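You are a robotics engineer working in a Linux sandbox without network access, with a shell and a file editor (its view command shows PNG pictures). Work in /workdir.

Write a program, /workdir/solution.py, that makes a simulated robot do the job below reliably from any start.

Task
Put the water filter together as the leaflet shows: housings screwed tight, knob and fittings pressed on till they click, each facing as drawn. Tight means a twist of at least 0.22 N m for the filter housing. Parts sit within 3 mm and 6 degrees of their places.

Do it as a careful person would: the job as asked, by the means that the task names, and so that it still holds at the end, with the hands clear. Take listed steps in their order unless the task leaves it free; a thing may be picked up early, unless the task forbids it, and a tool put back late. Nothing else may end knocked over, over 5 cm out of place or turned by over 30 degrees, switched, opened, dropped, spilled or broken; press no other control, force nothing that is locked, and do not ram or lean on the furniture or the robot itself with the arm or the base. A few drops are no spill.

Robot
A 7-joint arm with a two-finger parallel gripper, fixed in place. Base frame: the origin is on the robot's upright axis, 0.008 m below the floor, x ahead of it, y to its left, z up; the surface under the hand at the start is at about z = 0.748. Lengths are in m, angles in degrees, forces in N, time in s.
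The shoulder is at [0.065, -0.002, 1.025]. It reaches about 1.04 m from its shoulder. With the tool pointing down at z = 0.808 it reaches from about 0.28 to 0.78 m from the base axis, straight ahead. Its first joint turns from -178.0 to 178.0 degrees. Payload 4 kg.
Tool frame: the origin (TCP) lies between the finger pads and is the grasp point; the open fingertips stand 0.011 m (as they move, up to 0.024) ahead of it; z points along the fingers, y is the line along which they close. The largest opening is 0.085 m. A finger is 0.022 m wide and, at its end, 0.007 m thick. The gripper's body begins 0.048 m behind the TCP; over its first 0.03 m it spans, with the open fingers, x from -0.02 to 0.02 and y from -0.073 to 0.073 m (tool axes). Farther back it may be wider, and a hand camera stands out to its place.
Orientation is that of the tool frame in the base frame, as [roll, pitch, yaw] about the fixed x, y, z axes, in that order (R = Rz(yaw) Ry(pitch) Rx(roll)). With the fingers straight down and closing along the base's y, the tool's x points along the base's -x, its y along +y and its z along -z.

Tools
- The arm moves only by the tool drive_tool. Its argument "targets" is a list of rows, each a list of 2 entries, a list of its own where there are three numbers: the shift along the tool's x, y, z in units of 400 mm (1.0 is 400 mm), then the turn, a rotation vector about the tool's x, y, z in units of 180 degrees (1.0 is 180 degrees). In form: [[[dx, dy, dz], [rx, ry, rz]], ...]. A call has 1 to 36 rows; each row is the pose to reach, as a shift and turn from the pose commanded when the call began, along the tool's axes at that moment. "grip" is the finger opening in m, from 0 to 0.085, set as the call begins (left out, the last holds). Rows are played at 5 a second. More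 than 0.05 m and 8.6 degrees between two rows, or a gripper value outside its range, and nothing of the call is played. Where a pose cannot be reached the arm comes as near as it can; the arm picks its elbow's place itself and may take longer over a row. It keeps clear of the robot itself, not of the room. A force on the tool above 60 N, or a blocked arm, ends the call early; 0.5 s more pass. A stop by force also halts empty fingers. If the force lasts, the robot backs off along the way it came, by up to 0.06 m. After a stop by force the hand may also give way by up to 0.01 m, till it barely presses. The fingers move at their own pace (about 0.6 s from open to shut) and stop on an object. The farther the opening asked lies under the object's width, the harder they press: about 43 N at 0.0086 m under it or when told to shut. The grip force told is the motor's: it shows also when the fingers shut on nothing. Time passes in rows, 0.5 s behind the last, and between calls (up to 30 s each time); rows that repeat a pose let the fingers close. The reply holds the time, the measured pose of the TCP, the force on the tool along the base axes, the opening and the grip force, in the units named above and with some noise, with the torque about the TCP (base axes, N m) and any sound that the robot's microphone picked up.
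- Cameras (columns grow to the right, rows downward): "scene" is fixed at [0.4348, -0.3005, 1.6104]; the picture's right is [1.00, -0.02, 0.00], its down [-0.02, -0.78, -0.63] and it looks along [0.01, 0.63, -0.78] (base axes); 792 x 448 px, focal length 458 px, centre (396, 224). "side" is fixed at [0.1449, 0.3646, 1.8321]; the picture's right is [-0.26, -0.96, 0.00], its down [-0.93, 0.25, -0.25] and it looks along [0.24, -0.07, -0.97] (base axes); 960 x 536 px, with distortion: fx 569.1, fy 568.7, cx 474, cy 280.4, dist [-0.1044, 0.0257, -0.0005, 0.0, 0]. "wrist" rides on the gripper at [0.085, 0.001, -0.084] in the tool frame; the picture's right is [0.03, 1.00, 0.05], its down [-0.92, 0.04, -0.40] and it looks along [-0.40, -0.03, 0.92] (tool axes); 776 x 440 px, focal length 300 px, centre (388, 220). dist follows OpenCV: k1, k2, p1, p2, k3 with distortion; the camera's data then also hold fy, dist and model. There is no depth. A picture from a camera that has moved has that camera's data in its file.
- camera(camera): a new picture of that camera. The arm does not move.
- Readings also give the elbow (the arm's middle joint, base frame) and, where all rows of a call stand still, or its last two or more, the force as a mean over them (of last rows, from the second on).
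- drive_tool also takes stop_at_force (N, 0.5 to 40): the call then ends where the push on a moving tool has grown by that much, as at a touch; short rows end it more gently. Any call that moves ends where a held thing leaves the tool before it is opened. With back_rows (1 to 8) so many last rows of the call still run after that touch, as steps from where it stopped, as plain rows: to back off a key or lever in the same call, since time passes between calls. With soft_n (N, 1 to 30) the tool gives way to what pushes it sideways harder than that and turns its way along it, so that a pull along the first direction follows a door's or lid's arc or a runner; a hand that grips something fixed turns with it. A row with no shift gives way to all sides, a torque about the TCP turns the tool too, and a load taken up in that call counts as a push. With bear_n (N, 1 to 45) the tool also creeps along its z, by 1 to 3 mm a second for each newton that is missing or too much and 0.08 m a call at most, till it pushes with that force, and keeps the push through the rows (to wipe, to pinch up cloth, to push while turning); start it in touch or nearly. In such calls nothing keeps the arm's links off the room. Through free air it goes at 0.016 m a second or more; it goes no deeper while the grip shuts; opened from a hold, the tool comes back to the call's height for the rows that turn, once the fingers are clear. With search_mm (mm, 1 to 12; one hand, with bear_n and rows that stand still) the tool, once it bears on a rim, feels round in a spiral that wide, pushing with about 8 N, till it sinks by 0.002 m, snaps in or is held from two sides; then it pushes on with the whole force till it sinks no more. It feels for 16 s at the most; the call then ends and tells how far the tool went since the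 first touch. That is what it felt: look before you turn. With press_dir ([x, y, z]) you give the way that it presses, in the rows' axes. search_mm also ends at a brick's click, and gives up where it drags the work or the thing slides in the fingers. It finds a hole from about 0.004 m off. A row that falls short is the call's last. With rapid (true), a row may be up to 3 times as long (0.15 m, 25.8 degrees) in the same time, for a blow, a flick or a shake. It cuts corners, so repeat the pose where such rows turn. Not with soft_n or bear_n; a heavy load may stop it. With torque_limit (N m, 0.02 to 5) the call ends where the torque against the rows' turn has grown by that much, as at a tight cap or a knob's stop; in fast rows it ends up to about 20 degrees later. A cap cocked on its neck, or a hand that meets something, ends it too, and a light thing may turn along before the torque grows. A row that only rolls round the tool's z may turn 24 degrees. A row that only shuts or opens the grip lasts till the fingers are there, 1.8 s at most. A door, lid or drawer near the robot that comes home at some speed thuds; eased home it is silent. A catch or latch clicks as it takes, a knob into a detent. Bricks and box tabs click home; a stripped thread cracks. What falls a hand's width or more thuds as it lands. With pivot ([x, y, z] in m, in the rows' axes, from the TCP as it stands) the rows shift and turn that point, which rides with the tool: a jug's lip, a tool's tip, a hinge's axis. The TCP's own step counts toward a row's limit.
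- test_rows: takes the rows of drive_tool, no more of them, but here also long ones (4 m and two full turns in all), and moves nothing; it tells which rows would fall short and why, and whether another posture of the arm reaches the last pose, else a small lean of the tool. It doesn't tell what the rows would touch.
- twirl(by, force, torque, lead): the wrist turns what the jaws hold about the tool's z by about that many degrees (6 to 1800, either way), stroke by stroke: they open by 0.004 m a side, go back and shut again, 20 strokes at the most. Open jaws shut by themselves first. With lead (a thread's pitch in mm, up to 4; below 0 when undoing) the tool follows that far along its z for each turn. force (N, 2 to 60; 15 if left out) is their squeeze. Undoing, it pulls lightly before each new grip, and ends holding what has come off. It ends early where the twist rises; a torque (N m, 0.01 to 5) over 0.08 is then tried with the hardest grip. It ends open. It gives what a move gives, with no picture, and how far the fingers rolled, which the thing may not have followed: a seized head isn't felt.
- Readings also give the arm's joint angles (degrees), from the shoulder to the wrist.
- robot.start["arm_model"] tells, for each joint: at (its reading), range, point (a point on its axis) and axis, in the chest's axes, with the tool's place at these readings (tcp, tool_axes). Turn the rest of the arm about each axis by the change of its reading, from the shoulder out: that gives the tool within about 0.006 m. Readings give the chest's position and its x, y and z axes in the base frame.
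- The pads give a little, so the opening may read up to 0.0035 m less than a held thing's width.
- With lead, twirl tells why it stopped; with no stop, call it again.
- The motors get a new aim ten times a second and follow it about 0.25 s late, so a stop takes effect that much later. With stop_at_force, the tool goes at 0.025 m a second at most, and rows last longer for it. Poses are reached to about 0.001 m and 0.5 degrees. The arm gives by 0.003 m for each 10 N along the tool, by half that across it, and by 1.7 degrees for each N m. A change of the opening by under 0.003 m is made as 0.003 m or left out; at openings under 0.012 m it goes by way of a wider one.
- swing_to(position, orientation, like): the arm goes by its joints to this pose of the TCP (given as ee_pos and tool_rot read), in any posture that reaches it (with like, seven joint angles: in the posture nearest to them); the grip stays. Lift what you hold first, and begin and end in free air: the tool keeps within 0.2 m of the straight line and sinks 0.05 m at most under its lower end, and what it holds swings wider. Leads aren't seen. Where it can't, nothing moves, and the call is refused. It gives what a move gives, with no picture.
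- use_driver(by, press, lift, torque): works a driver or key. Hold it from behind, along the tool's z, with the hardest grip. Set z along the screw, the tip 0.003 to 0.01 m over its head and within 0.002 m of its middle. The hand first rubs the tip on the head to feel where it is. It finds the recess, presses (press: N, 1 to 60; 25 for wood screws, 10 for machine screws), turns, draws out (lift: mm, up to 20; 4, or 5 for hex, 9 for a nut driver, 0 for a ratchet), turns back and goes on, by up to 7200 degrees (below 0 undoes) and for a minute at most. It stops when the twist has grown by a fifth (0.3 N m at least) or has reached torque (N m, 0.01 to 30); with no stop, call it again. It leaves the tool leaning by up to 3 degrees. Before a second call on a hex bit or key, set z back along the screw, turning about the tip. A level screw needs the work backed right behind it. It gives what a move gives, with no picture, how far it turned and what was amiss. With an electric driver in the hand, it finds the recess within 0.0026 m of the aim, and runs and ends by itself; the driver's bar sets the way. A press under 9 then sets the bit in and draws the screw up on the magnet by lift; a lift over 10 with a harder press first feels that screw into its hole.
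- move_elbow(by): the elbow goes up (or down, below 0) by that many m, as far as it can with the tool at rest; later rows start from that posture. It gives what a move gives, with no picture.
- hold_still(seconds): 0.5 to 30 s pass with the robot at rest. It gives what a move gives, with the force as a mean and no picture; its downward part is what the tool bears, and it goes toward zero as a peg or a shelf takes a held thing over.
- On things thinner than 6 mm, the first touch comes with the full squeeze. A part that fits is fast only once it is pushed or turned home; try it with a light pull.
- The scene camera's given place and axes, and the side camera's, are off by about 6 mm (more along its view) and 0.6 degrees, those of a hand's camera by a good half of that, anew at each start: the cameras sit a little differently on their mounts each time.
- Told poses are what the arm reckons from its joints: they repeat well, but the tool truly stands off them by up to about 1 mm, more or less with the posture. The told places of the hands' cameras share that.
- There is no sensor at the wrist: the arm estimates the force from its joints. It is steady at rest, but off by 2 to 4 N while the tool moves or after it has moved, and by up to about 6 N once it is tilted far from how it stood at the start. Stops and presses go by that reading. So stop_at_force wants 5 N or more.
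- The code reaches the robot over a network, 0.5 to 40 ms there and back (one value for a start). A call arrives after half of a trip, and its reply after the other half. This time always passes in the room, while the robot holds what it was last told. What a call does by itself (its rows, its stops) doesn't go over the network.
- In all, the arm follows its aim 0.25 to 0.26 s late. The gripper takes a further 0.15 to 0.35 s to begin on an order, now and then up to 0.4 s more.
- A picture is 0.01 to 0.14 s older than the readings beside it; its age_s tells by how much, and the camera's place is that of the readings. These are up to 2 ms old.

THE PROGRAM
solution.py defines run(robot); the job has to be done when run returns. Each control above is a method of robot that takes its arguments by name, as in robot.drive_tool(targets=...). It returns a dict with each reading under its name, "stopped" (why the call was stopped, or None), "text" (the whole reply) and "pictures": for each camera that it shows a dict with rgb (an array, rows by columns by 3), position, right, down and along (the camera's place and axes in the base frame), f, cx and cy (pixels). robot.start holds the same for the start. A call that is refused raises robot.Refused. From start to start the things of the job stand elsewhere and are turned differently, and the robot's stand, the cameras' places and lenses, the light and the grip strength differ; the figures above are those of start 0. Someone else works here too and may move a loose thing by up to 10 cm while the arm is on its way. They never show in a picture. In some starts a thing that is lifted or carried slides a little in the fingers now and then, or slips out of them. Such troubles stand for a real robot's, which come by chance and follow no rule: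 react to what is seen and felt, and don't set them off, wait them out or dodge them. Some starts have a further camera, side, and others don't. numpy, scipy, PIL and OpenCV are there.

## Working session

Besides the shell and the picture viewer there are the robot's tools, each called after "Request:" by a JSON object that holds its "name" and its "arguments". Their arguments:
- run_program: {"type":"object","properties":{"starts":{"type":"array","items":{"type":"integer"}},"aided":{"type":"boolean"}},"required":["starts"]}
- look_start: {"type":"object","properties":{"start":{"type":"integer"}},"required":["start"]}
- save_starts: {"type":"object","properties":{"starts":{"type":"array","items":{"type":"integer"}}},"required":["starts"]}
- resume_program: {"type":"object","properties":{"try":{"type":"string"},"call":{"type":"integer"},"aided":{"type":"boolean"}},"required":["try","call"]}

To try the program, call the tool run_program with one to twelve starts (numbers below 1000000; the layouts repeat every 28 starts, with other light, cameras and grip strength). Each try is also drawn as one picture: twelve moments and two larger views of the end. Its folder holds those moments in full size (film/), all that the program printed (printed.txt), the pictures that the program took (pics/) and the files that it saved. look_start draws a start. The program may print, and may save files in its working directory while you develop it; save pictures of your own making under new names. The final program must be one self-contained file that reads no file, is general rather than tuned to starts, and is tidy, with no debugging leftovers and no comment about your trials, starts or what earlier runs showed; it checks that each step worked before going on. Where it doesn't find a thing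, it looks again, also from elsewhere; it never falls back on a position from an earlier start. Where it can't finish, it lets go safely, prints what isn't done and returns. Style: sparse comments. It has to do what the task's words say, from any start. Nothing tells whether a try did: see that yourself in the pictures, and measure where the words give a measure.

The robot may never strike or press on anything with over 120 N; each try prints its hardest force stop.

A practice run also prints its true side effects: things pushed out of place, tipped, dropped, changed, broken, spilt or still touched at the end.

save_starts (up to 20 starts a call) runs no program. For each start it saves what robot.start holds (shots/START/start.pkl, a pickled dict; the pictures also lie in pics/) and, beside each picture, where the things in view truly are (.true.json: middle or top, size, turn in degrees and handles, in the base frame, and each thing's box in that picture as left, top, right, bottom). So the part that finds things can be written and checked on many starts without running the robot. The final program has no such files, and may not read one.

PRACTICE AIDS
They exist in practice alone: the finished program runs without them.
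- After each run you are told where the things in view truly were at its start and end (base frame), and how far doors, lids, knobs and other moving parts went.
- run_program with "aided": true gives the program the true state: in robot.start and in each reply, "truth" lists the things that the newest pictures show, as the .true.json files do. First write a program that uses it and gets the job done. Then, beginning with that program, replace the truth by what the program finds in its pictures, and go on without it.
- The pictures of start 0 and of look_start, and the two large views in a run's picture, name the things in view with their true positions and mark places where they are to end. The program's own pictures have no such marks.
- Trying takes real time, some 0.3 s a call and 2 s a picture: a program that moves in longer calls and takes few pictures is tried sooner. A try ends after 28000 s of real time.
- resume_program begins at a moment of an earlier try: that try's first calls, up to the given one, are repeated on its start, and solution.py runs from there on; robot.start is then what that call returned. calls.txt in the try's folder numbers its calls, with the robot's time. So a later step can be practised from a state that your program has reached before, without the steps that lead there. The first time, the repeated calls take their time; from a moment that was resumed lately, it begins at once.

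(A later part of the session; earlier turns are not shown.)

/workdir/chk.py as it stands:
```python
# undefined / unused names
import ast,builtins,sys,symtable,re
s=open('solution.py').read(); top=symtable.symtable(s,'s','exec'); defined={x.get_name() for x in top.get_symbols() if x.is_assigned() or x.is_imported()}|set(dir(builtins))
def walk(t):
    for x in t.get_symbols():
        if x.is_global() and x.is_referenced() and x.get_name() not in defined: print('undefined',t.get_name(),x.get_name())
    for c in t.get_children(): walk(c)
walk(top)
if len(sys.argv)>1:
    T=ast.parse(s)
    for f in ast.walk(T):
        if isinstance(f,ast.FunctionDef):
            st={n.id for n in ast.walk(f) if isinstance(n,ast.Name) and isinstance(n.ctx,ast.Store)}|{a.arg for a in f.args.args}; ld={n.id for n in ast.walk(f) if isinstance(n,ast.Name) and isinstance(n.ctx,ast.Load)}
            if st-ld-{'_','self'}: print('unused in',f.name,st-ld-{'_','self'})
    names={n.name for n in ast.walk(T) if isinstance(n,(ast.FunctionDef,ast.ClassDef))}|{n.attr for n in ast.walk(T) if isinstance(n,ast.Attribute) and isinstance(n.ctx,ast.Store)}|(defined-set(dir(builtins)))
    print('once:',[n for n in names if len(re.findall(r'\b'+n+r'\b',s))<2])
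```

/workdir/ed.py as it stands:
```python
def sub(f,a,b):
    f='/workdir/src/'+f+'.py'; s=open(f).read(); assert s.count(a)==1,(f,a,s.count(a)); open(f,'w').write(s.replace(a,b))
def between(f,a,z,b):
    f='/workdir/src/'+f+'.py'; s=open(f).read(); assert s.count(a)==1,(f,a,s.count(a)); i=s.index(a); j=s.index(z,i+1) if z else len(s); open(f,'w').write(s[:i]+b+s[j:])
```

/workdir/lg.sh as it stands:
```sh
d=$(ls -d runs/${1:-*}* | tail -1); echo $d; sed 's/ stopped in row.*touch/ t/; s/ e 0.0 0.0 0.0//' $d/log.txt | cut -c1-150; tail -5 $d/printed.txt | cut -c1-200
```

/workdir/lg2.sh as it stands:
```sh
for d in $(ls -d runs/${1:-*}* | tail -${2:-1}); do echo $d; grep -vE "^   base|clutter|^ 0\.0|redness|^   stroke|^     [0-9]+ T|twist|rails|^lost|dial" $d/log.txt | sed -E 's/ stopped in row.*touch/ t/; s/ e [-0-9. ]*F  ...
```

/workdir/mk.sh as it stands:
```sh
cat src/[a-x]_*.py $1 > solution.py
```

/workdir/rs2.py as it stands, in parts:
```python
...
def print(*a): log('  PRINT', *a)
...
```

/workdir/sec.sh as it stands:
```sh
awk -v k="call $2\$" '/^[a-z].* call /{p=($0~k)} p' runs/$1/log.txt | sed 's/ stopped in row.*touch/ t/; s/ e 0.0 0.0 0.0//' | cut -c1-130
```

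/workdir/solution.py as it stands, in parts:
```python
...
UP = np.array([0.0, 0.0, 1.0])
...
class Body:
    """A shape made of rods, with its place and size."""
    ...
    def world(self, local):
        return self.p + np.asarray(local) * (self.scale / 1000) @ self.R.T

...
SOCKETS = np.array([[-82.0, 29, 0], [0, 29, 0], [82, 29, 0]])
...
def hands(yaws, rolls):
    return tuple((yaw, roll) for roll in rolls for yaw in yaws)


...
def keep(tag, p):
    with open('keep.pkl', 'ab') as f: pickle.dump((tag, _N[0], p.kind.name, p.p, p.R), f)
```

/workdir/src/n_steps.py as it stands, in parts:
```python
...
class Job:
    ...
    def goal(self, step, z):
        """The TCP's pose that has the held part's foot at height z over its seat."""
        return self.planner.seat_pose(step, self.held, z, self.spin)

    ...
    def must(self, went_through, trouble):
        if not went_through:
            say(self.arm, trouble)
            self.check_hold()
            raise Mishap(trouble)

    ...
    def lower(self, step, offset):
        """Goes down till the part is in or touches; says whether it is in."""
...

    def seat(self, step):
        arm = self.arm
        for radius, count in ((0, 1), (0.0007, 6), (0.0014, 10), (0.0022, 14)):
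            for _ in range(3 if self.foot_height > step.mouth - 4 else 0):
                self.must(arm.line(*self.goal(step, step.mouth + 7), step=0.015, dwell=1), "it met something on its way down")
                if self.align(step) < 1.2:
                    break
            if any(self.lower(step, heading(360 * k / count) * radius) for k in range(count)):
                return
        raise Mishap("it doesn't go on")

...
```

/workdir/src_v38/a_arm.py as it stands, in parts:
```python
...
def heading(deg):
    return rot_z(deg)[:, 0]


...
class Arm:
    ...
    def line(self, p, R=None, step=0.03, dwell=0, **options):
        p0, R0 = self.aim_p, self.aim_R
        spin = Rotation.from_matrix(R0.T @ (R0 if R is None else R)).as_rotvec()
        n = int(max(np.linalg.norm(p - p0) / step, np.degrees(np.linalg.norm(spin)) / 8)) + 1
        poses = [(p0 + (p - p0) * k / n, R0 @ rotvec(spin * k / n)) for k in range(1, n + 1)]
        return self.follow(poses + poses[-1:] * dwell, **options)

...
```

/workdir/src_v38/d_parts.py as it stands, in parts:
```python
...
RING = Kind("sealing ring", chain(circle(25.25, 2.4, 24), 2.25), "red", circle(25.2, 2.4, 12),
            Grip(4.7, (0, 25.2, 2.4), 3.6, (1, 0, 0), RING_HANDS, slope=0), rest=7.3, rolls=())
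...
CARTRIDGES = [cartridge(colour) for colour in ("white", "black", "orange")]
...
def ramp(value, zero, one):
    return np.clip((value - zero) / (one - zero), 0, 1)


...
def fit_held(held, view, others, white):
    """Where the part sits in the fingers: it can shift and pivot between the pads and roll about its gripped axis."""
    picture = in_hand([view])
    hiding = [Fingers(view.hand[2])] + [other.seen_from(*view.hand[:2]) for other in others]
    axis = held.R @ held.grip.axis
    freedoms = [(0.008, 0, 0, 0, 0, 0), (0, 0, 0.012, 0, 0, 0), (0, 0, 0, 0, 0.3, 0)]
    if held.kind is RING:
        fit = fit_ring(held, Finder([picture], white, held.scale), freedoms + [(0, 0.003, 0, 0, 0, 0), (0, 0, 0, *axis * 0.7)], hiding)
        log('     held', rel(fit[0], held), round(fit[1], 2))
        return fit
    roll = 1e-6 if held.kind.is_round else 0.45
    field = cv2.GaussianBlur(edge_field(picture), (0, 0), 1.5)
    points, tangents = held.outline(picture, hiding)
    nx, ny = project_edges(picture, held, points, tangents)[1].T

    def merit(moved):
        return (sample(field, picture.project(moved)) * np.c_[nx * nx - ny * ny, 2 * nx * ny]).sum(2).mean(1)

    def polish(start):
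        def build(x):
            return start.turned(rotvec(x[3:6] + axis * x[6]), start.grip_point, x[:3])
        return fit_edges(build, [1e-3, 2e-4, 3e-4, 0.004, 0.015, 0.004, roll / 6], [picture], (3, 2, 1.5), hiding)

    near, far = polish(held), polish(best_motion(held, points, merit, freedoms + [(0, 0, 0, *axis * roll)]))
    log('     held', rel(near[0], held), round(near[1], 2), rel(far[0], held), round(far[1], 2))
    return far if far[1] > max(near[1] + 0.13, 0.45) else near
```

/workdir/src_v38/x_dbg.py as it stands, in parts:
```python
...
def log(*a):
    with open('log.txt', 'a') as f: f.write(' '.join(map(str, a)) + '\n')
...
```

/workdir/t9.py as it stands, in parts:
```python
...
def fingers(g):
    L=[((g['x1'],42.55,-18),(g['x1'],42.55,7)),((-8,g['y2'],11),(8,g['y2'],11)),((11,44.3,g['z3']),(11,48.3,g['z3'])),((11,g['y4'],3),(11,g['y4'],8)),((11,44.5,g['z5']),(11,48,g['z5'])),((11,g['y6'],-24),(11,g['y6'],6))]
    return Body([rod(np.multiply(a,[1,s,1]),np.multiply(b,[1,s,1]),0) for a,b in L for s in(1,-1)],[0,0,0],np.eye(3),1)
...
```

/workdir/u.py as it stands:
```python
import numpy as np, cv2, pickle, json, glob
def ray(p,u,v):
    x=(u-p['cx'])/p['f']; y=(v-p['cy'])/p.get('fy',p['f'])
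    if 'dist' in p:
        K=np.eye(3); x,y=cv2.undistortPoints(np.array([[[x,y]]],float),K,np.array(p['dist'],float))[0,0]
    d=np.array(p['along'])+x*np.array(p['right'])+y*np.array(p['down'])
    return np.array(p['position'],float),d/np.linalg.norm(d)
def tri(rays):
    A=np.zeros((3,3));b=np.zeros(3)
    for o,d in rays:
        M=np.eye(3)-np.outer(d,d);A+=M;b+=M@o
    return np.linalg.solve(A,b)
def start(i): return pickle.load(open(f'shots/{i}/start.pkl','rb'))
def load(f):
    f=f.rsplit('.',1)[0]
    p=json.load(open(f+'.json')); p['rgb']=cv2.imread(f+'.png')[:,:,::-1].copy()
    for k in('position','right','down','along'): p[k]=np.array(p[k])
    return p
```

View /workdir/v/z.png

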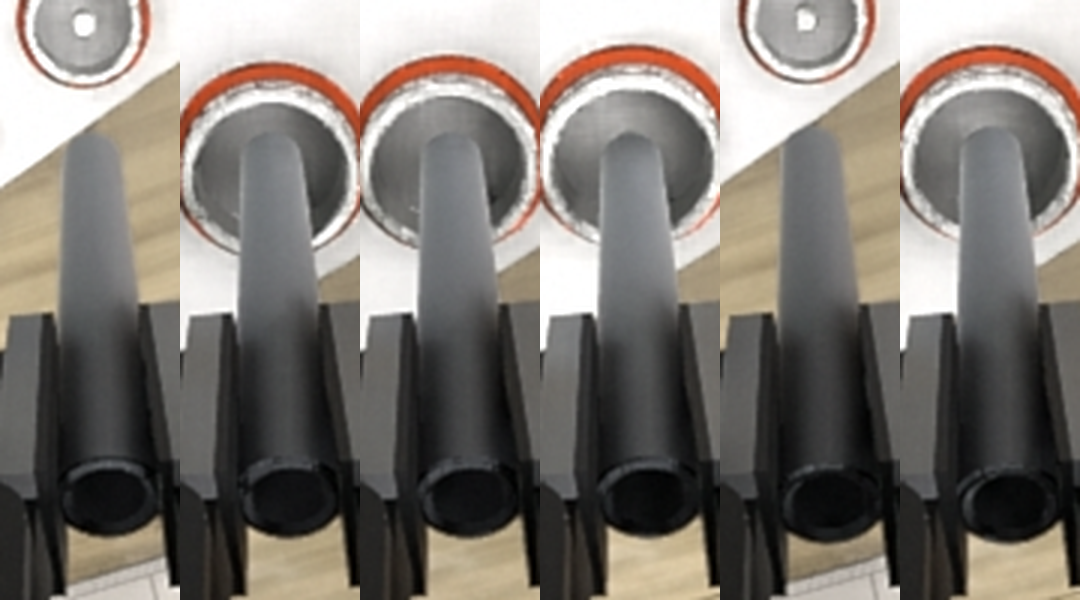

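```bash
cd /workdir && cat dev.py | head -40; cat > t32.py <<'EOF'
exec(open('solution.py').read())
import glob,os,json
from PIL import Image
d='runs/039_start21'
def loadall(f):
    o=[];f=open(f,'rb')
    while True:
        try:o.append(pickle.load(f))
        except EOFError:return o
for t in loadall(d+'/keep.pkl'):
    if t[2]=='core tube' and t[0]=='held': print(t[1],(t[3]*1000).round(1),t[4][:,2].round(3))
H=loadall(d+'/hands.pkl')
for k in (42,43,44,46,65,70):
    (p,R,w),m,(bp,bR,s)=H[k-1]; b=Body([],bp,bR,s)
    for at in SOCKETS:
        v=(b.world(at+UP*48.5)-p)@R*1000
        if np.linalg.norm(v[:2])<30: print(k,v.round(1),(UP@R).round(3))
EOF
python t32.py
```

```text
import glob,json,pickle,time,sys
for _f in sorted(glob.glob('/workdir/src/[a-w]_*.py')): exec(compile(open(_f).read(),_f,'exec'))
import u
np.set_printoptions(suppress=True,linewidth=170)
def wviews(run,mount=None,width=0.085):
    fs=sorted(glob.glob(f'/workdir/runs/{run}*/pics/*wrist.png')); out=[]
    st=int(fs[0].split('start')[1].split('/')[0]); s=u.start(st)
    v0=View(s['pictures']['wrist']); R0=Rotation.from_euler('xyz',s['tool_rot'],degrees=True).as_matrix()
    for f in fs:
        v=View(u.load(f),mount); R=v.told_axes@v0.told_axes.T@R0
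        v.hand=(v.told_eye-R@R0.T@(v0.told_eye-s['ee_pos']),R,width); out.append(v)
    return out
def draw(views,bodies,size=380,cols=4,others=(),out='v/z.png',pad=10,centre=None,dots=True):
    ims=[]
    for k,v in enumerate(views):
        bs=bodies[k] if isinstance(bodies[0],list) else bodies
        px=np.vstack([v.project(b.world(b.outline(v,others)[0])) for b in bs]); ok=sample(v.clear,px)>0.99
        q=px[(px[:,0]>0)&(px[:,0]<v.rgb.shape[1])&(px[:,1]>0)&(px[:,1]<v.rgb.shape[0])]
        if len(q)==0: q=px
        lo,hi=q.min(0)-pad,q.max(0)+pad; s=size/(hi-lo).max(); c=(lo+hi)/2
        M=np.array([[-s,0,size/2+s*c[0]],[0,-s,size/2+s*c[1]]])
        im=cv2.warpAffine((255*(v.rgb[:,:,::-1]/255)**0.8).astype(np.uint8),M,(size,size),flags=cv2.INTER_CUBIC)
        if dots:
            for p,o in zip(px@M[:,:2].T+M[:,2],ok):
                if abs(p).max()<2000: cv2.circle(im,tuple((p*16).astype(int).tolist()),12,(0,255,0) if o else (255,0,255),-1,cv2.LINE_AA,4)
        cv2.putText(im,str(getattr(v,'tag',k)),(3,14),0,0.45,(0,255,255),1); ims.append(im)
    cols=min(cols,len(ims))
    while len(ims)%cols: ims.append(ims[0]*0)
    cv2.imwrite(out,np.vstack([np.hstack(ims[k:k+cols]) for k in range(0,len(ims),cols)]))
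def attach(shape,pts):
    idx=np.full(len(pts),-1); T=np.zeros(len(pts)); H=np.zeros(len(pts),bool); N=np.zeros((len(pts),3))
    for k,(a,b,ra,rb,bore,e) in enumerate(shape):
        if not e: continue
        t=(pts-a)@(b-a)/((b-a)@(b-a)); d=pts-a-t[:,None]*(b-a); off=np.linalg.norm(d,axis=1)
        for h,r in ((0,ra+(rb-ra)*t),(1,bore)):
            m=(abs(off-r)<1e-4)&(t>-1e-6)&(t<1+1e-6)&(idx<0)
            idx[m]=k;T[m]=t[m];H[m]=h;N[m]=d[m]/(off[m,None]+1e-9)
    assert (idx>=0).all()
    def f(shape):
        A=np.array([r[0] for r in shape])[idx];B=np.array([r[1] for r in shape])[idx];R=np.array([r[2:5] for r in shape])[idx]
40 [ -2.3  -0.  109.8] [ 0.002  0.    -1.   ]
68 [  1.3  -0.  107.4] [-0.005  0.    -1.   ]
74 [-14.1   0.  108.6] [ 0.138 -0.    -0.99 ]
42 [ -7.1   0.1 103.6] [ 0.056 -0.003 -0.998]
43 [ -5.    0.3 103.6] [ 0.04  -0.009 -0.999]
44 [-1.3  1.1 97.7] [ 0.009 -0.007 -1.   ]
46 [ -2.9   0.6 103. ] [ 0.019 -0.012 -1.   ]
65 [ 10.1   1.  101.6] [-0.134 -0.016 -0.991]
70 [  1.3  -1.  107.3] [-0.003  0.002 -1.   ]
```

```bash
cd /workdir && cat > e7.py <<'EOF'
from ed import *
sub('d_parts','''    return far if far[1] > max(near[1] + 0.13, 0.45) else near''','''    towards_palm = (held.grip_point - far[0].grip_point)[2]
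    return far if far[1] > max(near[1] + 0.13 + 0.15 * ramp(towards_palm, 0.002, 0.005), 0.45) else near''')
sub('n_steps','''    def seat(self, step):
        arm = self.arm
        for radius, count in ((0, 1), (0.0007, 6), (0.0014, 10), (0.0022, 14)):
''','''    def feel_rim(self, step):
        """Sets the part on the rim of its seat, which tells whether it has slid along the fingers."""
        arm = self.arm
        p, R = self.goal(step, self.foot_height + step.mouth - step.seat + 2)
        beside = p + R[:, 1] * [0.0035, 0.0035, 0]
        self.must(arm.line(p, R, step=0.006) and arm.line(beside), "it has jammed")
        if not arm.line(beside - UP * 0.03, step=0.004, stop_at_force=step.touch):
            error = self.foot_height - step.mouth
            log('   rim', round(error, 1))
            if abs(error) > 2.5:
                self.held = self.held.at(self.held.world(-UP * error), self.held.R)

    def seat(self, step):
        arm = self.arm
        for radius, count in ((0, 1), (0.0007, 6), (0.0014, 10), (0.0022, 14)):
            if radius > 0.001 and step.kind not in (RING, *CARTRIDGES):
                self.feel_rim(step)
''')
sub('n_steps','''            if any(self.lower(step, heading(360 * k / count) * radius) for k in range(count)):
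                return''','''            offsets = [np.zeros(3)] * (radius > 0.001) + [heading(360 * k / count) * radius for k in range(count)]
            if any(self.lower(step, offset) for offset in offsets):
                return''')
EOF
python e7.py; cat rs2.py one.py; grep -h "down" runs/039_start2[3-7]/log.txt | head -0; python - <<'EOF'
import re,glob,collections
D=collections.defaultdict(list)
for f in glob.glob('runs/039_start2[3-7]/log.txt')+glob.glob('runs/030*/log.txt'):
    k=None
    for l in open(f):
        m=re.match(r'([a-z ]+) [\d.]+ call',l)
        if m:k=m[1]
        m=re.match(r'   down \[.*\] ([\d.]+)',l)
        if m:D[k].append(float(m[1]))
for k,v in D.items(): print(k,sorted(collections.Counter(round(x) for x in v).items()))
EOF
```

```text
# rs2.py run:call ... [x.py] ["code"] : one solution.py that resumes any of these states
import sys,base64,subprocess,pickle,re
subprocess.run(['sh','mk.sh']); s=open('solution.py').read(); D={}; rest=''
for a in sys.argv[1:]:
    m=re.fullmatch(r'(\w+):(\d+)',a)
    if not m: rest+=open(a).read() if a.endswith('.py') else a+'\n'; continue
    d='runs/'+m.group(1); t=[float(l.split()[1]) for l in open(d+'/calls.txt') if l.split()[0]==m.group(2)][0]
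    D[t]=(base64.b64encode(open(d+'/start.pkl','rb').read()),base64.b64encode(open(f'{d}/state{m.group(2)}.pkl','rb').read()),int(m.group(2)))
s+='''
CASES=%r
def print(*a): log('  PRINT', *a)
Job.begin=lambda job: restore(job,BLOB)
_run2=run
def run(robot):
    global START,BLOB
    START,BLOB,_C[0]=CASES[min(CASES,key=lambda t:abs(t-robot.start['t']))]
    _run2(robot)
_next=Job.next_step; _fresh=[1]
def next_step(self):
    lost=[s for s in self.todo if sum(p.kind is s.kind for p in self.cell.loose)<sum(t.kind is s.kind for t in self.todo)]
    if _fresh and _fresh.pop() and lost:
        if '_dropped' in globals(): _dropped.add((lost[0].kind.name,tuple(lost[0].at)))
        return lost[0]
    return _next(self)
Job.next_step=next_step
'''%D
open('solution.py','w').write(s+rest)
_asm = Job.assemble
_left = [1]
def assemble(self, step):
    _asm(self, step); _left[0] -= 1
    if not _left[0]: raise SystemExit
Job.assemble = assemble
sealing ring [(38, 2), (39, 12), (40, 11), (41, 2)]
core tube [(27, 11), (28, 15), (32, 9), (39, 1), (40, 1)]
white cartridge [(28, 1), (46, 3), (47, 4), (48, 1), (134, 4), (135, 8), (136, 4)]
black cartridge [(28, 6), (29, 1), (46, 1), (50, 1), (134, 1), (135, 1)]
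orange cartridge [(28, 6), (46, 1), (47, 2), (133, 2), (134, 8)]
filter housing [(39, 1), (40, 12), (41, 8), (42, 4), (43, 2)]
valve core [(29, 3), (30, 2), (32, 2), (33, 1), (42, 2), (43, 4), (44, 2)]
knob [(57, 7), (58, 2), (66, 2), (67, 4), (68, 10)]
spout [(30, 4), (31, 1), (32, 1), (43, 23), (44, 70)]
pressure gauge [(30, 2), (31, 4), (33, 1), (42, 4)]
hose elbow [(30, 1), (31, 5), (32, 2), (41, 3), (42, 13), (43, 3), (44, 1)]
```

```bash
cd /workdir && cat > e8.py <<'EOF'
from ed import *
sub('n_steps','''            if radius > 0.001 and step.kind not in (RING, *CARTRIDGES):
                self.feel_rim(step)
''','')
sub('n_steps','''            offsets = [np.zeros(3)] * (radius > 0.001) + [heading(360 * k / count) * radius for k in range(count)]
            if any(self.lower(step, offset) for offset in offsets):
                return
''','''            if any(self.lower(step, heading(360 * k / count) * radius) for k in range(count)):
                return
        if step.kind not in (RING, *CARTRIDGES):
            self.feel_rim(step)
''')
between('n_steps','''        if not arm.line(beside - UP * 0.03''','''    def seat(self''','''        arm.line(beside - UP * 0.03, step=0.004, stop_at_force=step.touch)
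        slid = self.foot_height - step.mouth + 1
        log('   rim', round(slid, 1))
        if slid > 2.5:
            self.held = self.held.at(self.held.world(-UP * slid), self.held.R)

''')
EOF
python e8.py
cat > h1.py <<'EOF'
_fh = fit_held; _once = []
def fit_held(held, view, others, white):
    if not _once:
        _once.append(1); return held.at(held.p - [0.004, 0, 0.008], held.R), 0.7
    if len(_once) < 2 and 'rim' not in open('log.txt').read(): return held, 0.7
    return _fh(held, view, others, white)
EOF
grep -E "^(knob|spout|pressure).* call" runs/039_start21/log.txt; python rs2.py 039_start21:151 039_start21:876 039_start21:936 h1.py one.py
```

```text
knob 1180.2 call 876
pressure gauge 1256.0 call 936
spout 1310.5 call 968
```

Request:
{"name": "resume_program", "arguments": {"try": "039_start21", "call": 151}}

```text
start 21: the program ran to its end; ended at 339 s after 99 calls; force stops 0; side effects: none; picture: runs/040_start21/film.png
truly, at the start (base frame, m): filter base middle [0.297, 0.476, 0.76], turned -21.0 degrees; sealing ring middle [0.039, 0.833, 0.762], turned 51.0 degrees; core tube middle [-0.016, 0.716, 0.81], turned 168.0 degrees; white sediment cartridge middle [0.023, 0.597, 0.804], turned -109.0 degrees; sealing ring middle [0.115, 0.786, 0.762], turned 62.0 degrees; core tube middle [0.044, 0.684, 0.81], turned -73.0 degrees; black carbon cartridge middle [-0.06, 0.642, 0.804], turned -168.0 degrees; sealing ring middle [0.188, 0.748, 0.762], turned 77.0 degrees; core tube middle [0.125, 0.662, 0.81], turned -36.0 degrees; orange ceramic cartridge middle [0.094, 0.579, 0.804], turned -114.0 degrees; valve core middle [0.576, 0.356, 0.772], turned -66.0 degrees; filter housing middle [0.458, 0.281, 0.811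], turned -93.0 degrees; filter housing middle [0.537, 0.23, 0.811], turned 169.0 degrees; filter housing middle [0.612, 0.224, 0.811], turned 95.0 degrees; hose elbow middle [0.579, 0.459, 0.777], turned -33.0 degrees; pressure gauge middle [0.509, 0.375, 0.786], turned -67.0 degrees
truly, at the end (base frame, m): filter base middle [0.296, 0.475, 0.76], turned -20.0 degrees; sealing ring middle [0.384, 0.473, 0.768], turned -6.0 degrees; core tube middle [-0.016, 0.716, 0.81], turned 168.0 degrees; white sediment cartridge middle [0.023, 0.597, 0.804], turned -109.0 degrees; sealing ring middle [0.306, 0.501, 0.768], turned -167.0 degrees; core tube middle [0.044, 0.684, 0.81], turned -73.0 degrees; black carbon cartridge middle [-0.06, 0.642, 0.804], turned -168.0 degrees; sealing ring middle [0.229, 0.531, 0.768], turned -65.0 degrees; core tube middle [0.227, 0.53, 0.823], turned 143.0 degrees; orange ceramic cartridge middle [0.094, 0.579, 0.804], turned -114.0 degrees; valve core middle [0.576, 0.356, 0.772], turned -66.0 degrees; filter housing middle [0.458, 0.281, 0.811], turned -93.0 degrees; filter housing middle [0.537, 0.23, 0.811], turned 169.0 degrees; filter housing middle [0.612, 0.224, 0.811], turned 95.0 degrees; hose elbow middle [0.579, 0.459, 0.777], turned -33.0 degrees; pressure gauge middle [0.509, 0.375, 0.786], turned -67.0 degrees
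```

```bash
cd /workdir && sh sec.sh 040_start21 151 | awk '/down/{n++; if(n>2 && n<31) next} {print}'
```

```text
(no output)
```

```bash
cd /workdir && sed 's/ stopped in row.*touch/ t/; s/ e 0.0 0.0 0.0//' runs/040_start21/log.txt | cut -c1-110 | awk '/down/{n++; if(n>2 && n<31) next} {print}' | head -30
```

```text
core tube 243.2 call 152
   direct 0.3
   plan 0.3 (0, 0, 0) (0, 0, 100) 29 (124,662,753.0 y29 t0.1) 230
   look 1 0.2,-0.1,-0.0/0.0,-0.1,0.0 0.84
   look 2 0.1,-0.3,-0.5/-0.0,0.2,-0.0 0.88
   grip e 0.1 -0.3 0.0 F -2.3 0.8 2.1 w 14.1 40.4
   base 3 [-0.8  0.6] 0.0 0.98 [-34.9 124.1]
   base 4 [ 0.  -0.2] 0.0 0.85 [-33.2 119.3]
   down [0. 0.] 50.4 F -1.3 -0.4 0.2 w 14.1 41.2 t
   base 5 [-0.  -0.1] -0.0 0.85 [-33.4 119.2]
   down [0.7 0. ] 50.3 F -0.7 -0.1 -0.3 w 14.1 40.7 t
   base 6 [0.2 0.1] 0.0 0.85 [-34.2 119.3]
   base 7 [-0.2  0. ] -0.0 0.86 [-34.8 118.6]
   down [ 2. -1.] 50.2 F -0.7 0.4 0.8 w 14.1 41.1 t
   rim 10.0
  MISHAP it doesn't go on 238
  PRINT core tube: it doesn't go on
     held 4.6,0.2,-0.0/-0.1,2.1,0.0 0.85 4.7,0.2,0.0/-0.2,2.8,0.0 0.87
   base 8 [0.2 0.1] -0.0 0.99 [ -3.4 135.9]
     held 0.1,0.1,-0.1/-0.1,0.2,0.0 0.88 0.2,0.0,-0.4/-0.1,0.5,0.0 0.91
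   base 9 [-0.3 -0.2] -0.0 0.86 [ -3.1 135. ]
   down [0. 0.] 26.6 e 0.8 0.4 -0.1 F -1.6 -0.4 1.1 w 14.1 40.8
   base 10 [-0.4  0.2] 0.0 0.88 [ -3.8 133.6]
   check 10 -0.2,-0.1,1.5/0.4,-0.1,0.0 0.74
```

```bash
cd /workdir && sh mk.sh && python chk.py | grep -v "START\|FIRST\|PEG_"; python -c "print([n%28 for n in range(1008,1020)])"
```

```text
[0, 1, 2, 3, 4, 5, 6, 7, 8, 9, 10, 11]
```

Request:
{"name": "run_program", "arguments": {"starts": [1008,1009,1010,1011,1012,1013,1014,1015,1016,1017,1018,1019]}}

```text
start 1008: the program ran to its end; ended at 1160 s after 627 calls; force stops 0; side effects: none; picture: runs/041_start1008/film.png
truly, at the start (base frame, m): filter base middle [0.444, 0.335, 0.771], turned -87.0 degrees; sealing ring middle [0.316, 0.759, 0.773], turned 57.0 degrees; core tube middle [0.231, 0.712, 0.82], turned 179.0 degrees; white sediment cartridge middle [0.129, 0.658, 0.815], turned 14.0 degrees; sealing ring middle [0.36, 0.685, 0.773], turned 15.0 degrees; core tube middle [0.257, 0.65, 0.82], turned 122.0 degrees; black carbon cartridge middle [0.182, 0.572, 0.815], turned -173.0 degrees; sealing ring middle [0.401, 0.614, 0.773], turned -158.0 degrees; core tube middle [0.303, 0.577, 0.82], turned 86.0 degrees; orange ceramic cartridge middle [0.216, 0.494, 0.815], turned -152.0 degrees; valve core middle [0.668, 0.12, 0.785], turned 35.0 degrees; filter housing middle [0.507, 0.107, 0.822], turned -25.0 degrees; filter housing middle [0.582, 0.071, 0.822], turned 66.0 degrees; filter housing middle [0.631, -0.019, 0.822], turned -23.0 degrees; hose elbow middle [0.692, 0.232, 0.788], turned -55.0 degrees; pressure gauge middle [0.61, 0.195, 0.797], turned -36.0 degrees
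truly, at the end (base frame, m): filter base middle [0.446, 0.336, 0.771], turned -88.0 degrees; sealing ring middle [0.476, 0.255, 0.779], turned 44.0 degrees; core tube middle [0.477, 0.255, 0.833], turned -109.0 degrees; white sediment cartridge middle [0.47, 0.419, 0.828], turned 127.0 degrees; sealing ring middle [0.474, 0.337, 0.779], turned -162.0 degrees; core tube middle [0.471, 0.419, 0.833], turned -105.0 degrees; black carbon cartridge middle [0.473, 0.336, 0.828], turned -51.0 degrees; sealing ring middle [0.471, 0.42, 0.779], turned 25.0 degrees; core tube middle [0.473, 0.337, 0.833], turned -133.0 degrees; orange ceramic cartridge middle [0.476, 0.256, 0.828], turned -30.0 degrees; valve core middle [0.407, 0.294, 0.798], turned 127.0 degrees; filter housing middle [0.471, 0.419, 0.839], turned 158.0 degrees; filter housing middle [0.474, 0.337, 0.839], turned -120.0 degrees; filter housing middle [0.477, 0.255, 0.839], turned 142.0 degrees; hose elbow middle [0.4, 0.457, 0.801], turned -88.0 degrees; pressure gauge middle [0.403, 0.375, 0.812], turned -88.0 degrees
The water filter is put together.

start 1009: the program ran to its end; ended at 1164 s after 645 calls; force stops 0; side effects: none; picture: runs/041_start1009/film.png
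truly, at the start (base frame, m): filter base middle [0.426, 0.369, 0.768], turned -65.0 degrees; sealing ring middle [0.312, 0.759, 0.77], turned -146.0 degrees; core tube middle [0.203, 0.686, 0.819], turned -102.0 degrees; white sediment cartridge middle [0.187, 0.55, 0.813], turned 148.0 degrees; sealing ring middle [0.361, 0.687, 0.77], turned -133.0 degrees; core tube middle [0.239, 0.619, 0.819], turned 176.0 degrees; black carbon cartridge middle [0.231, 0.494, 0.813], turned 46.0 degrees; sealing ring middle [0.403, 0.615, 0.77], turned -163.0 degrees; core tube middle [0.298, 0.569, 0.819], turned -37.0 degrees; orange ceramic cartridge middle [0.136, 0.625, 0.813], turned 130.0 degrees; valve core middle [0.666, 0.141, 0.782], turned 30.0 degrees; filter housing middle [0.528, 0.177, 0.82], turned 151.0 degrees; filter housing middle [0.554, 0.066, 0.82], turned 31.0 degrees; filter housing middle [0.617, 0.016, 0.82], turned -75.0 degrees; hose elbow middle [0.624, 0.213, 0.785], turned -155.0 degrees; pressure gauge middle [0.712, 0.269, 0.794], turned -125.0 degrees
truly, at the end (base frame, m): filter base middle [0.426, 0.37, 0.768], turned -65.0 degrees; sealing ring middle [0.488, 0.306, 0.776], turned -143.0 degrees; core tube middle [0.488, 0.305, 0.833], turned 56.0 degrees; white sediment cartridge middle [0.417, 0.459, 0.827], turned -126.0 degrees; sealing ring middle [0.417, 0.459, 0.776], turned -83.0 degrees; core tube middle [0.452, 0.383, 0.833], turned -39.0 degrees; black carbon cartridge middle [0.453, 0.382, 0.827], turned -168.0 degrees; sealing ring middle [0.453, 0.382, 0.776], turned -152.0 degrees; core tube middle [0.417, 0.46, 0.833], turned 118.0 degrees; orange ceramic cartridge middle [0.487, 0.306, 0.827], turned -92.0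 degrees; valve core middle [0.406, 0.314, 0.796], turned 156.0 degrees; filter housing middle [0.417, 0.459, 0.839], turned -70.0 degrees; filter housing middle [0.453, 0.383, 0.839], turned 162.0 degrees; filter housing middle [0.488, 0.306, 0.839], turned 54.0 degrees; hose elbow middle [0.335, 0.468, 0.799], turned -66.0 degrees; pressure gauge middle [0.37, 0.391, 0.81], turned -65.0 degrees
The water filter is put together.

start 1010: the simulator could not run this start; take another

start 1011: the program ran to its end; ended at 1392 s after 728 calls; force stops 0; side effects: none; picture: runs/041_start1011/film.png
truly, at the start (base frame, m): filter base middle [0.423, 0.435, 0.771], turned -27.0 degrees; sealing ring middle [0.256, 0.798, 0.773], turned 12.0 degrees; core tube middle [0.145, 0.727, 0.82], turned 126.0 degrees; white sediment cartridge middle [0.107, 0.641, 0.815], turned 156.0 degrees; sealing ring middle [0.303, 0.73, 0.773], turned -148.0 degrees; core tube middle [0.214, 0.646, 0.82], turned -49.0 degrees; black carbon cartridge middle [0.106, 0.694, 0.815], turned 45.0 degrees; sealing ring middle [0.342, 0.664, 0.773], turned 35.0 degrees; core tube middle [0.247, 0.585, 0.82], turned 109.0 degrees; orange ceramic cartridge middle [0.196, 0.554, 0.815], turned 4.0 degrees; valve core middle [0.631, 0.201, 0.783], turned 74.0 degrees; filter housing middle [0.522, 0.217, 0.822], turned 70.0 degrees; filter housing middle [0.565, 0.15, 0.822], turned -86.0 degrees; filter housing middle [0.602, 0.081, 0.822], turned -84.0 degrees; hose elbow middle [0.666, 0.323, 0.788], turned -51.0 degrees; pressure gauge middle [0.585, 0.28, 0.796], turned 92.0 degrees
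truly, at the end (base frame, m): filter base middle [0.425, 0.434, 0.771], turned -28.0 degrees; sealing ring middle [0.437, 0.46, 0.779], turned -28.0 degrees; core tube middle [0.51, 0.421, 0.833], turned -42.0 degrees; white sediment cartridge middle [0.365, 0.497, 0.828], turned 38.0 degrees; sealing ring middle [0.509, 0.421, 0.779], turned 20.0 degrees; core tube middle [0.437, 0.459, 0.833], turned -156.0 degrees; black carbon cartridge middle [0.437, 0.459, 0.828], turned -160.0 degrees; sealing ring middle [0.365, 0.498, 0.779], turned -100.0 degrees; core tube middle [0.366, 0.497, 0.833], turned 12.0 degrees; orange ceramic cartridge middle [0.509, 0.422, 0.828], turned -74.0 degrees; valve core middle [0.441, 0.379, 0.798], turned -127.0 degrees; filter housing middle [0.438, 0.459, 0.839], turned 37.0 degrees; filter housing middle [0.365, 0.497, 0.839], turned -68.0 degrees; filter housing middle [0.51, 0.421, 0.839], turned -118.0 degrees; hose elbow middle [0.297, 0.455, 0.801], turned -28.0 degrees; pressure gauge middle [0.369, 0.417, 0.811], turned -28.0 degrees
sealing ring: it slipped from the fingers
sealing ring: the grip missed it
sealing ring: the grip missed it
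black cartridge: it slipped from the fingers
The water filter is put together.

start 1012: the simulator could not run this start; take another

start 1013: the simulator could not run this start; take another

start 1014: the program ran to its end; ended at 1168 s after 618 calls; force stops 0; side effects: none; picture: runs/041_start1014/film.png
truly, at the start (base frame, m): filter base middle [0.316, 0.452, 0.759], turned -30.0 degrees; sealing ring middle [0.05, 0.822, 0.762], turned 74.0 degrees; core tube middle [-0.002, 0.709, 0.811], turned 1.0 degrees; white sediment cartridge middle [0.016, 0.6, 0.805], turned 69.0 degrees; sealing ring middle [0.119, 0.769, 0.762], turned -134.0 degrees; core tube middle [0.071, 0.663, 0.811], turned 149.0 degrees; black carbon cartridge middle [-0.048, 0.658, 0.805], turned -147.0 degrees; sealing ring middle [0.193, 0.724, 0.762], turned 63.0 degrees; core tube middle [0.126, 0.608, 0.811], turned -101.0 degrees; orange ceramic cartridge middle [0.079, 0.56, 0.805], turned 61.0 degrees; valve core middle [0.582, 0.297, 0.772], turned -79.0 degrees; filter housing middle [0.479, 0.253, 0.813], turned 158.0 degrees; filter housing middle [0.523, 0.192, 0.813], turned 63.0 degrees; filter housing middle [0.614, 0.128, 0.813], turned -7.0 degrees; hose elbow middle [0.586, 0.416, 0.777], turned -34.0 degrees; pressure gauge middle [0.541, 0.324, 0.786], turned -94.0 degrees
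truly, at the end (base frame, m): filter base middle [0.315, 0.453, 0.759], turned -31.0 degrees; sealing ring middle [0.405, 0.434, 0.768], turned -77.0 degrees; core tube middle [0.404, 0.434, 0.825], turned -129.0 degrees; white sediment cartridge middle [0.256, 0.521, 0.819], turned 167.0 degrees; sealing ring middle [0.33, 0.477, 0.768], turned -64.0 degrees; core tube middle [0.33, 0.477, 0.825], turned -42.0 degrees; black carbon cartridge middle [0.33, 0.477, 0.819], turned 12.0 degrees; sealing ring middle [0.256, 0.522, 0.768], turned 118.0 degrees; core tube middle [0.256, 0.522, 0.825], turned 68.0 degrees; orange ceramic cartridge middle [0.404, 0.434, 0.819], turned -30.0 degrees; valve core middle [0.331, 0.393, 0.788], turned 10.0 degrees; filter housing middle [0.33, 0.478, 0.831], turned 169.0 degrees; filter housing middle [0.256, 0.522, 0.831], turned 104.0 degrees; filter housing middle [0.404, 0.434, 0.831], turned -177.0 degrees; hose elbow middle [0.182, 0.481, 0.791], turned -29.0 degrees; pressure gauge middle [0.256, 0.437, 0.802], turned -30.0 degrees
The water filter is put together.

start 1015: the program ran to its end; ended at 1189 s after 658 calls; force stops 0; side effects: none; picture: runs/041_start1015/film.png
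truly, at the start (base frame, m): filter base middle [0.44, 0.397, 0.765], turned -82.0 degrees; sealing ring middle [0.251, 0.783, 0.767], turned 53.0 degrees; core tube middle [0.216, 0.691, 0.814], turned 137.0 degrees; white sediment cartridge middle [0.12, 0.617, 0.808], turned 141.0 degrees; sealing ring middle [0.326, 0.74, 0.767], turned -126.0 degrees; core tube middle [0.265, 0.629, 0.814], turned -136.0 degrees; black carbon cartridge middle [0.208, 0.567, 0.808], turned -140.0 degrees; sealing ring middle [0.39, 0.699, 0.767], turned -122.0 degrees; core tube middle [0.305, 0.6, 0.814], turned -73.0 degrees; orange ceramic cartridge middle [0.253, 0.532, 0.808], turned 64.0 degrees; valve core middle [0.677, 0.122, 0.777], turned -122.0 degrees; filter housing middle [0.514, 0.16, 0.815], turned -99.0 degrees; filter housing middle [0.569, 0.081, 0.815], turned -173.0 degrees; filter housing middle [0.644, 0.016, 0.815], turned 7.0 degrees; hose elbow middle [0.701, 0.256, 0.782], turned -55.0 degrees; pressure gauge middle [0.637, 0.227, 0.79], turned -173.0 degrees
truly, at the end (base frame, m): filter base middle [0.44, 0.399, 0.765], turned -82.0 degrees; sealing ring middle [0.478, 0.321, 0.773], turned 103.0 degrees; core tube middle [0.478, 0.321, 0.827], turned -94.0 degrees; white sediment cartridge middle [0.457, 0.483, 0.821], turned -101.0 degrees; sealing ring middle [0.468, 0.402, 0.773], turned -130.0 degrees; core tube middle [0.467, 0.402, 0.827], turned -7.0 degrees; black carbon cartridge middle [0.467, 0.403, 0.821], turned -102.0 degrees; sealing ring middle [0.456, 0.483, 0.773], turned -111.0 degrees; core tube middle [0.457, 0.483, 0.827], turned -26.0 degrees; orange ceramic cartridge middle [0.477, 0.321, 0.821], turned -168.0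 degrees; valve core middle [0.405, 0.353, 0.792], turned -33.0 degrees; filter housing middle [0.457, 0.483, 0.833], turned -172.0 degrees; filter housing middle [0.478, 0.322, 0.833], turned 94.0 degrees; filter housing middle [0.467, 0.402, 0.833], turned -77.0 degrees; hose elbow middle [0.383, 0.514, 0.795], turned -83.0 degrees; pressure gauge middle [0.394, 0.434, 0.805], turned -83.0 degrees
The water filter is put together.

start 1016: the program ran to its end; ended at 1118 s after 600 calls; force stops 0; side effects: none; picture: runs/041_start1016/film.png
truly, at the start (base frame, m): filter base middle [0.435, 0.354, 0.771], turned -45.0 degrees; sealing ring middle [0.344, 0.76, 0.773], turned -138.0 degrees; core tube middle [0.216, 0.713, 0.823], turned 4.0 degrees; white sediment cartridge middle [0.167, 0.678, 0.817], turned 100.0 degrees; sealing ring middle [0.377, 0.681, 0.773], turned 52.0 degrees; core tube middle [0.301, 0.628, 0.823], turned -97.0 degrees; black carbon cartridge middle [0.182, 0.607, 0.817], turned -122.0 degrees; sealing ring middle [0.418, 0.602, 0.773], turned -169.0 degrees; core tube middle [0.314, 0.562, 0.823], turned 105.0 degrees; orange ceramic cartridge middle [0.22, 0.514, 0.817], turned 31.0 degrees; valve core middle [0.652, 0.086, 0.784], turned -134.0 degrees; filter housing middle [0.506, 0.074, 0.825], turned 176.0 degrees; filter housing middle [0.576, 0.052, 0.825], turned 29.0 degrees; filter housing middle [0.637, -0.054, 0.825], turned 146.0 degrees; hose elbow middle [0.677, 0.23, 0.788], turned -50.0 degrees; pressure gauge middle [0.608, 0.174, 0.8], turned -50.0 degrees
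truly, at the end (base frame, m): filter base middle [0.436, 0.354, 0.771], turned -45.0 degrees; sealing ring middle [0.518, 0.313, 0.779], turned -29.0 degrees; core tube middle [0.518, 0.313, 0.837], turned -170.0 degrees; white sediment cartridge middle [0.395, 0.435, 0.831], turned -134.0 degrees; sealing ring middle [0.457, 0.374, 0.779], turned -140.0 degrees; core tube middle [0.457, 0.375, 0.837], turned 144.0 degrees; black carbon cartridge middle [0.456, 0.375, 0.831], turned 142.0 degrees; sealing ring middle [0.395, 0.436, 0.779], turned 57.0 degrees; core tube middle [0.395, 0.436, 0.837], turned -72.0 degrees; orange ceramic cartridge middle [0.517, 0.313, 0.831], turned -64.0 degrees; valve core middle [0.436, 0.292, 0.799], turned 2.0 degrees; filter housing middle [0.395, 0.436, 0.843], turned 78.0 degrees; filter housing middle [0.457, 0.375, 0.843], turned 111.0 degrees; filter housing middle [0.518, 0.313, 0.843], turned -143.0 degrees; hose elbow middle [0.313, 0.415, 0.802], turned -46.0 degrees; pressure gauge middle [0.374, 0.353, 0.814], turned -45.0 degrees
The water filter is put together.

start 1017: the simulator could not run this start; take another

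start 1018: the simulator could not run this start; take another

start 1019: the simulator could not run this start; take another
```

```bash
cd /workdir; ls runs | grep ^041; ls runs/041_start1010 2>&1 | head; python rep.py 041 2>&1 | cut -c1-700; free -m; df -h . | tail -1; du -sh runs
```

```text
041_start1008
041_start1009
041_start1010
041_start1011
041_start1012
041_start1013
041_start1014
041_start1015
041_start1016
041_start1017
041_start1018
041_start1019
hands.pkl
log.txt
pics
printed.txt
solution.py
start.pkl
## 041_start1008 base [0.4429 0.3343 0.7485] -86.93 0.9984 0.86 [ The water filter is put together.
rin@85 push1; whi@184 d4; bla@213 d4; ora@240 d2 s0.92/0.55; hou@265 1028° 0.93; hou@327 1041° 0.73; hou@384 1033° 0.45; kno@481 d4 F27,31c; gau@536 F21c; spo@565 F23c; elb@593 F28c sq-1.0
## 041_start1009 base [0.4252 0.3696 0.7444] -64.99 1.0338 0.88 [ The water filter is put together.
rin@61 push1; tub@121 d2; ora@232 s0.84/0.55; hou@255 1077° 0.60; hou@317 1075° 0.61; hou@378 1074° 0.67; kno@463 F27c; gau@494 d24 F20c; spo@575 d2 F26c; elb@609 F35c sq0.1
## 041_start1010 base [0.3926 0.4176 0.7342] -30.78 1.0181 0.92 [ 

## 041_start1011 base [0.4222 0.4339 0.7492] -27.58 0.9937 0.86 [ sealing ring: it slipped from the fingers | sealing ring: the grip missed it | sealing ring: the grip missed it | black cartridge: it slipped from the fingers | The water filter is put together.
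rin@38 push2 HEARD heard: thud 48 !it slipped from the fingers 50 !the grip missed it 73 !the grip missed it 95; rin@156 push1; rin@192 push1; whi@294 s0.94/0.38 tube 0.64; bla@317 s0.83/0.34 !it slipped from the fingers 330; ora@363 d3; hou@389 1090° 0.62; hou@450 1096° 0.59; hou@507 1073° 0.62; cor@567 d2; kno@589 d3 F26c look0.56; gau@627 F18c; spo@655 F19c; elb@683 d6 F28c sq0.1
## 041_start1012 base [0.4013 0.4036 0.749 ] -67.56 1.067 0.89 [  

## 041_start1013 base [0.3057 0.5026 0.7369] -55.25 1.0462 0.89 [ 

## 041_start1014 base [0.316  0.4515 0.7363] -30.44 1.0479 0.9 [  The water filter is put together.
whi@180 s0.91/0.34; bla@203 d3; ora@229 tube 0.6; hou@251 d2 1221° 0.64; hou@318 1221° 0.46 [77 -0.4,-0.0,2.6/0.4,-0.0,-0.0 0.58]; hou@383 1232° 0.64 [82 -1.1,0.2,0.9/0.4,-0.3,0.0 0.45]; cor@446 look0.57; kno@469 F28,29c; gau@516 F16c; spo@543 F25c; elb@573 d5 F35c sq0.2
## 041_start1015 base [0.4386 0.3963 0.7435] -82.35 0.9888 0.9 [- The water filter is put together.
rin@37 push1; bla@204 d3 s0.69/0.42; ora@230 d5; hou@259 1280° 0.59; hou@346 1280° 0.76; hou@428 1287° 0.74; kno@531 d4 F24c; gau@567 F20c; spo@594 F25c [101 -0.5,0.2,-1.5/0.3,0.2,-3.2 0.84]; elb@623 F28c sq-0.6
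## 041_start1016 base [0.4348 0.3517 0.747 ] -45.29 1.0595 0.88 [ The water filter is put together.
rin@62 push1; whi@191 d3 s0.89/0.39; ora@240 d2; hou@264 950° 0.62; hou@320 955° 0.54; hou@382 953° 0.59; kno@460 d3 F32c; gau@496 F20c; spo@525 F29c [102 -0.3,-0.0,-0.6/-0.1,0.3,4.2 0.79]; elb@556 d5 F34c sq1.3
## 041_start1017 base [0.3631 0.4067 0.7403] -49.68 1.0675 0.88 [ 

## 041_start1018 base [0.4599 0.2964 0.7471] -67.81 1.0273 0.87 [ 

## 041_start1019 base [0.301  0.4554 0.7332] -39.29 1.0353 0.91 [ 

               total        used        free      shared  buff/cache   available
Mem:            3984         369        3584          13         262        3614
Swap:              0           0           0
/dev/vda        252G  5.9G   76G   8% /
4.3G	runs
```

```bash
cd /workdir && for s in 1010 1012 1013 1017 1018 1019; do echo "$s: $(ls runs/041_start$s/pics | wc -l) files; $(wc -l < runs/041_start$s/log.txt) log lines; last: $(tail -1 runs/041_start$s/log.txt | cut -c1-80); $(stat -c %y runs/041_start$s/log.txt | cut -c12-19) start $(stat -c %y runs/041_start$s/start.pkl | cut -c12-19)"; done; dmesg 2>/dev/null | grep -i -E "oom|killed" | tail -8 | cut -c1-200; cat /sys/fs/cgroup/memory.events 2>/dev/null; cat /sys/fs/cgroup/memory.max 2>/dev/null
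```

```text
1010: 34 files; 30 log lines; last:      (655,337,750.7 y-37 t0.4); 09:15:14 start 09:02:13
1012: 34 files; 28 log lines; last:      (762,152,766.5 y-42 t3.2); 09:04:01 start 09:02:12
1013: 34 files; 28 log lines; last:      (669,278,755.0 y-47 t3.4); 09:15:29 start 09:02:42
1017: 34 files; 26 log lines; last:      (245,592,755.6 y0 t0.1); 09:04:02 start 09:02:44
1018: 48 files; 53 log lines; last:    look 21 0.7,-0.1,-0.1/-0.0,-0.1,0.0 0.98; 09:04:08 start 09:01:39
1019: 34 files; 26 log lines; last:      (75,616,748.3 y0 t0.1); 09:03:44 start 09:02:14
```

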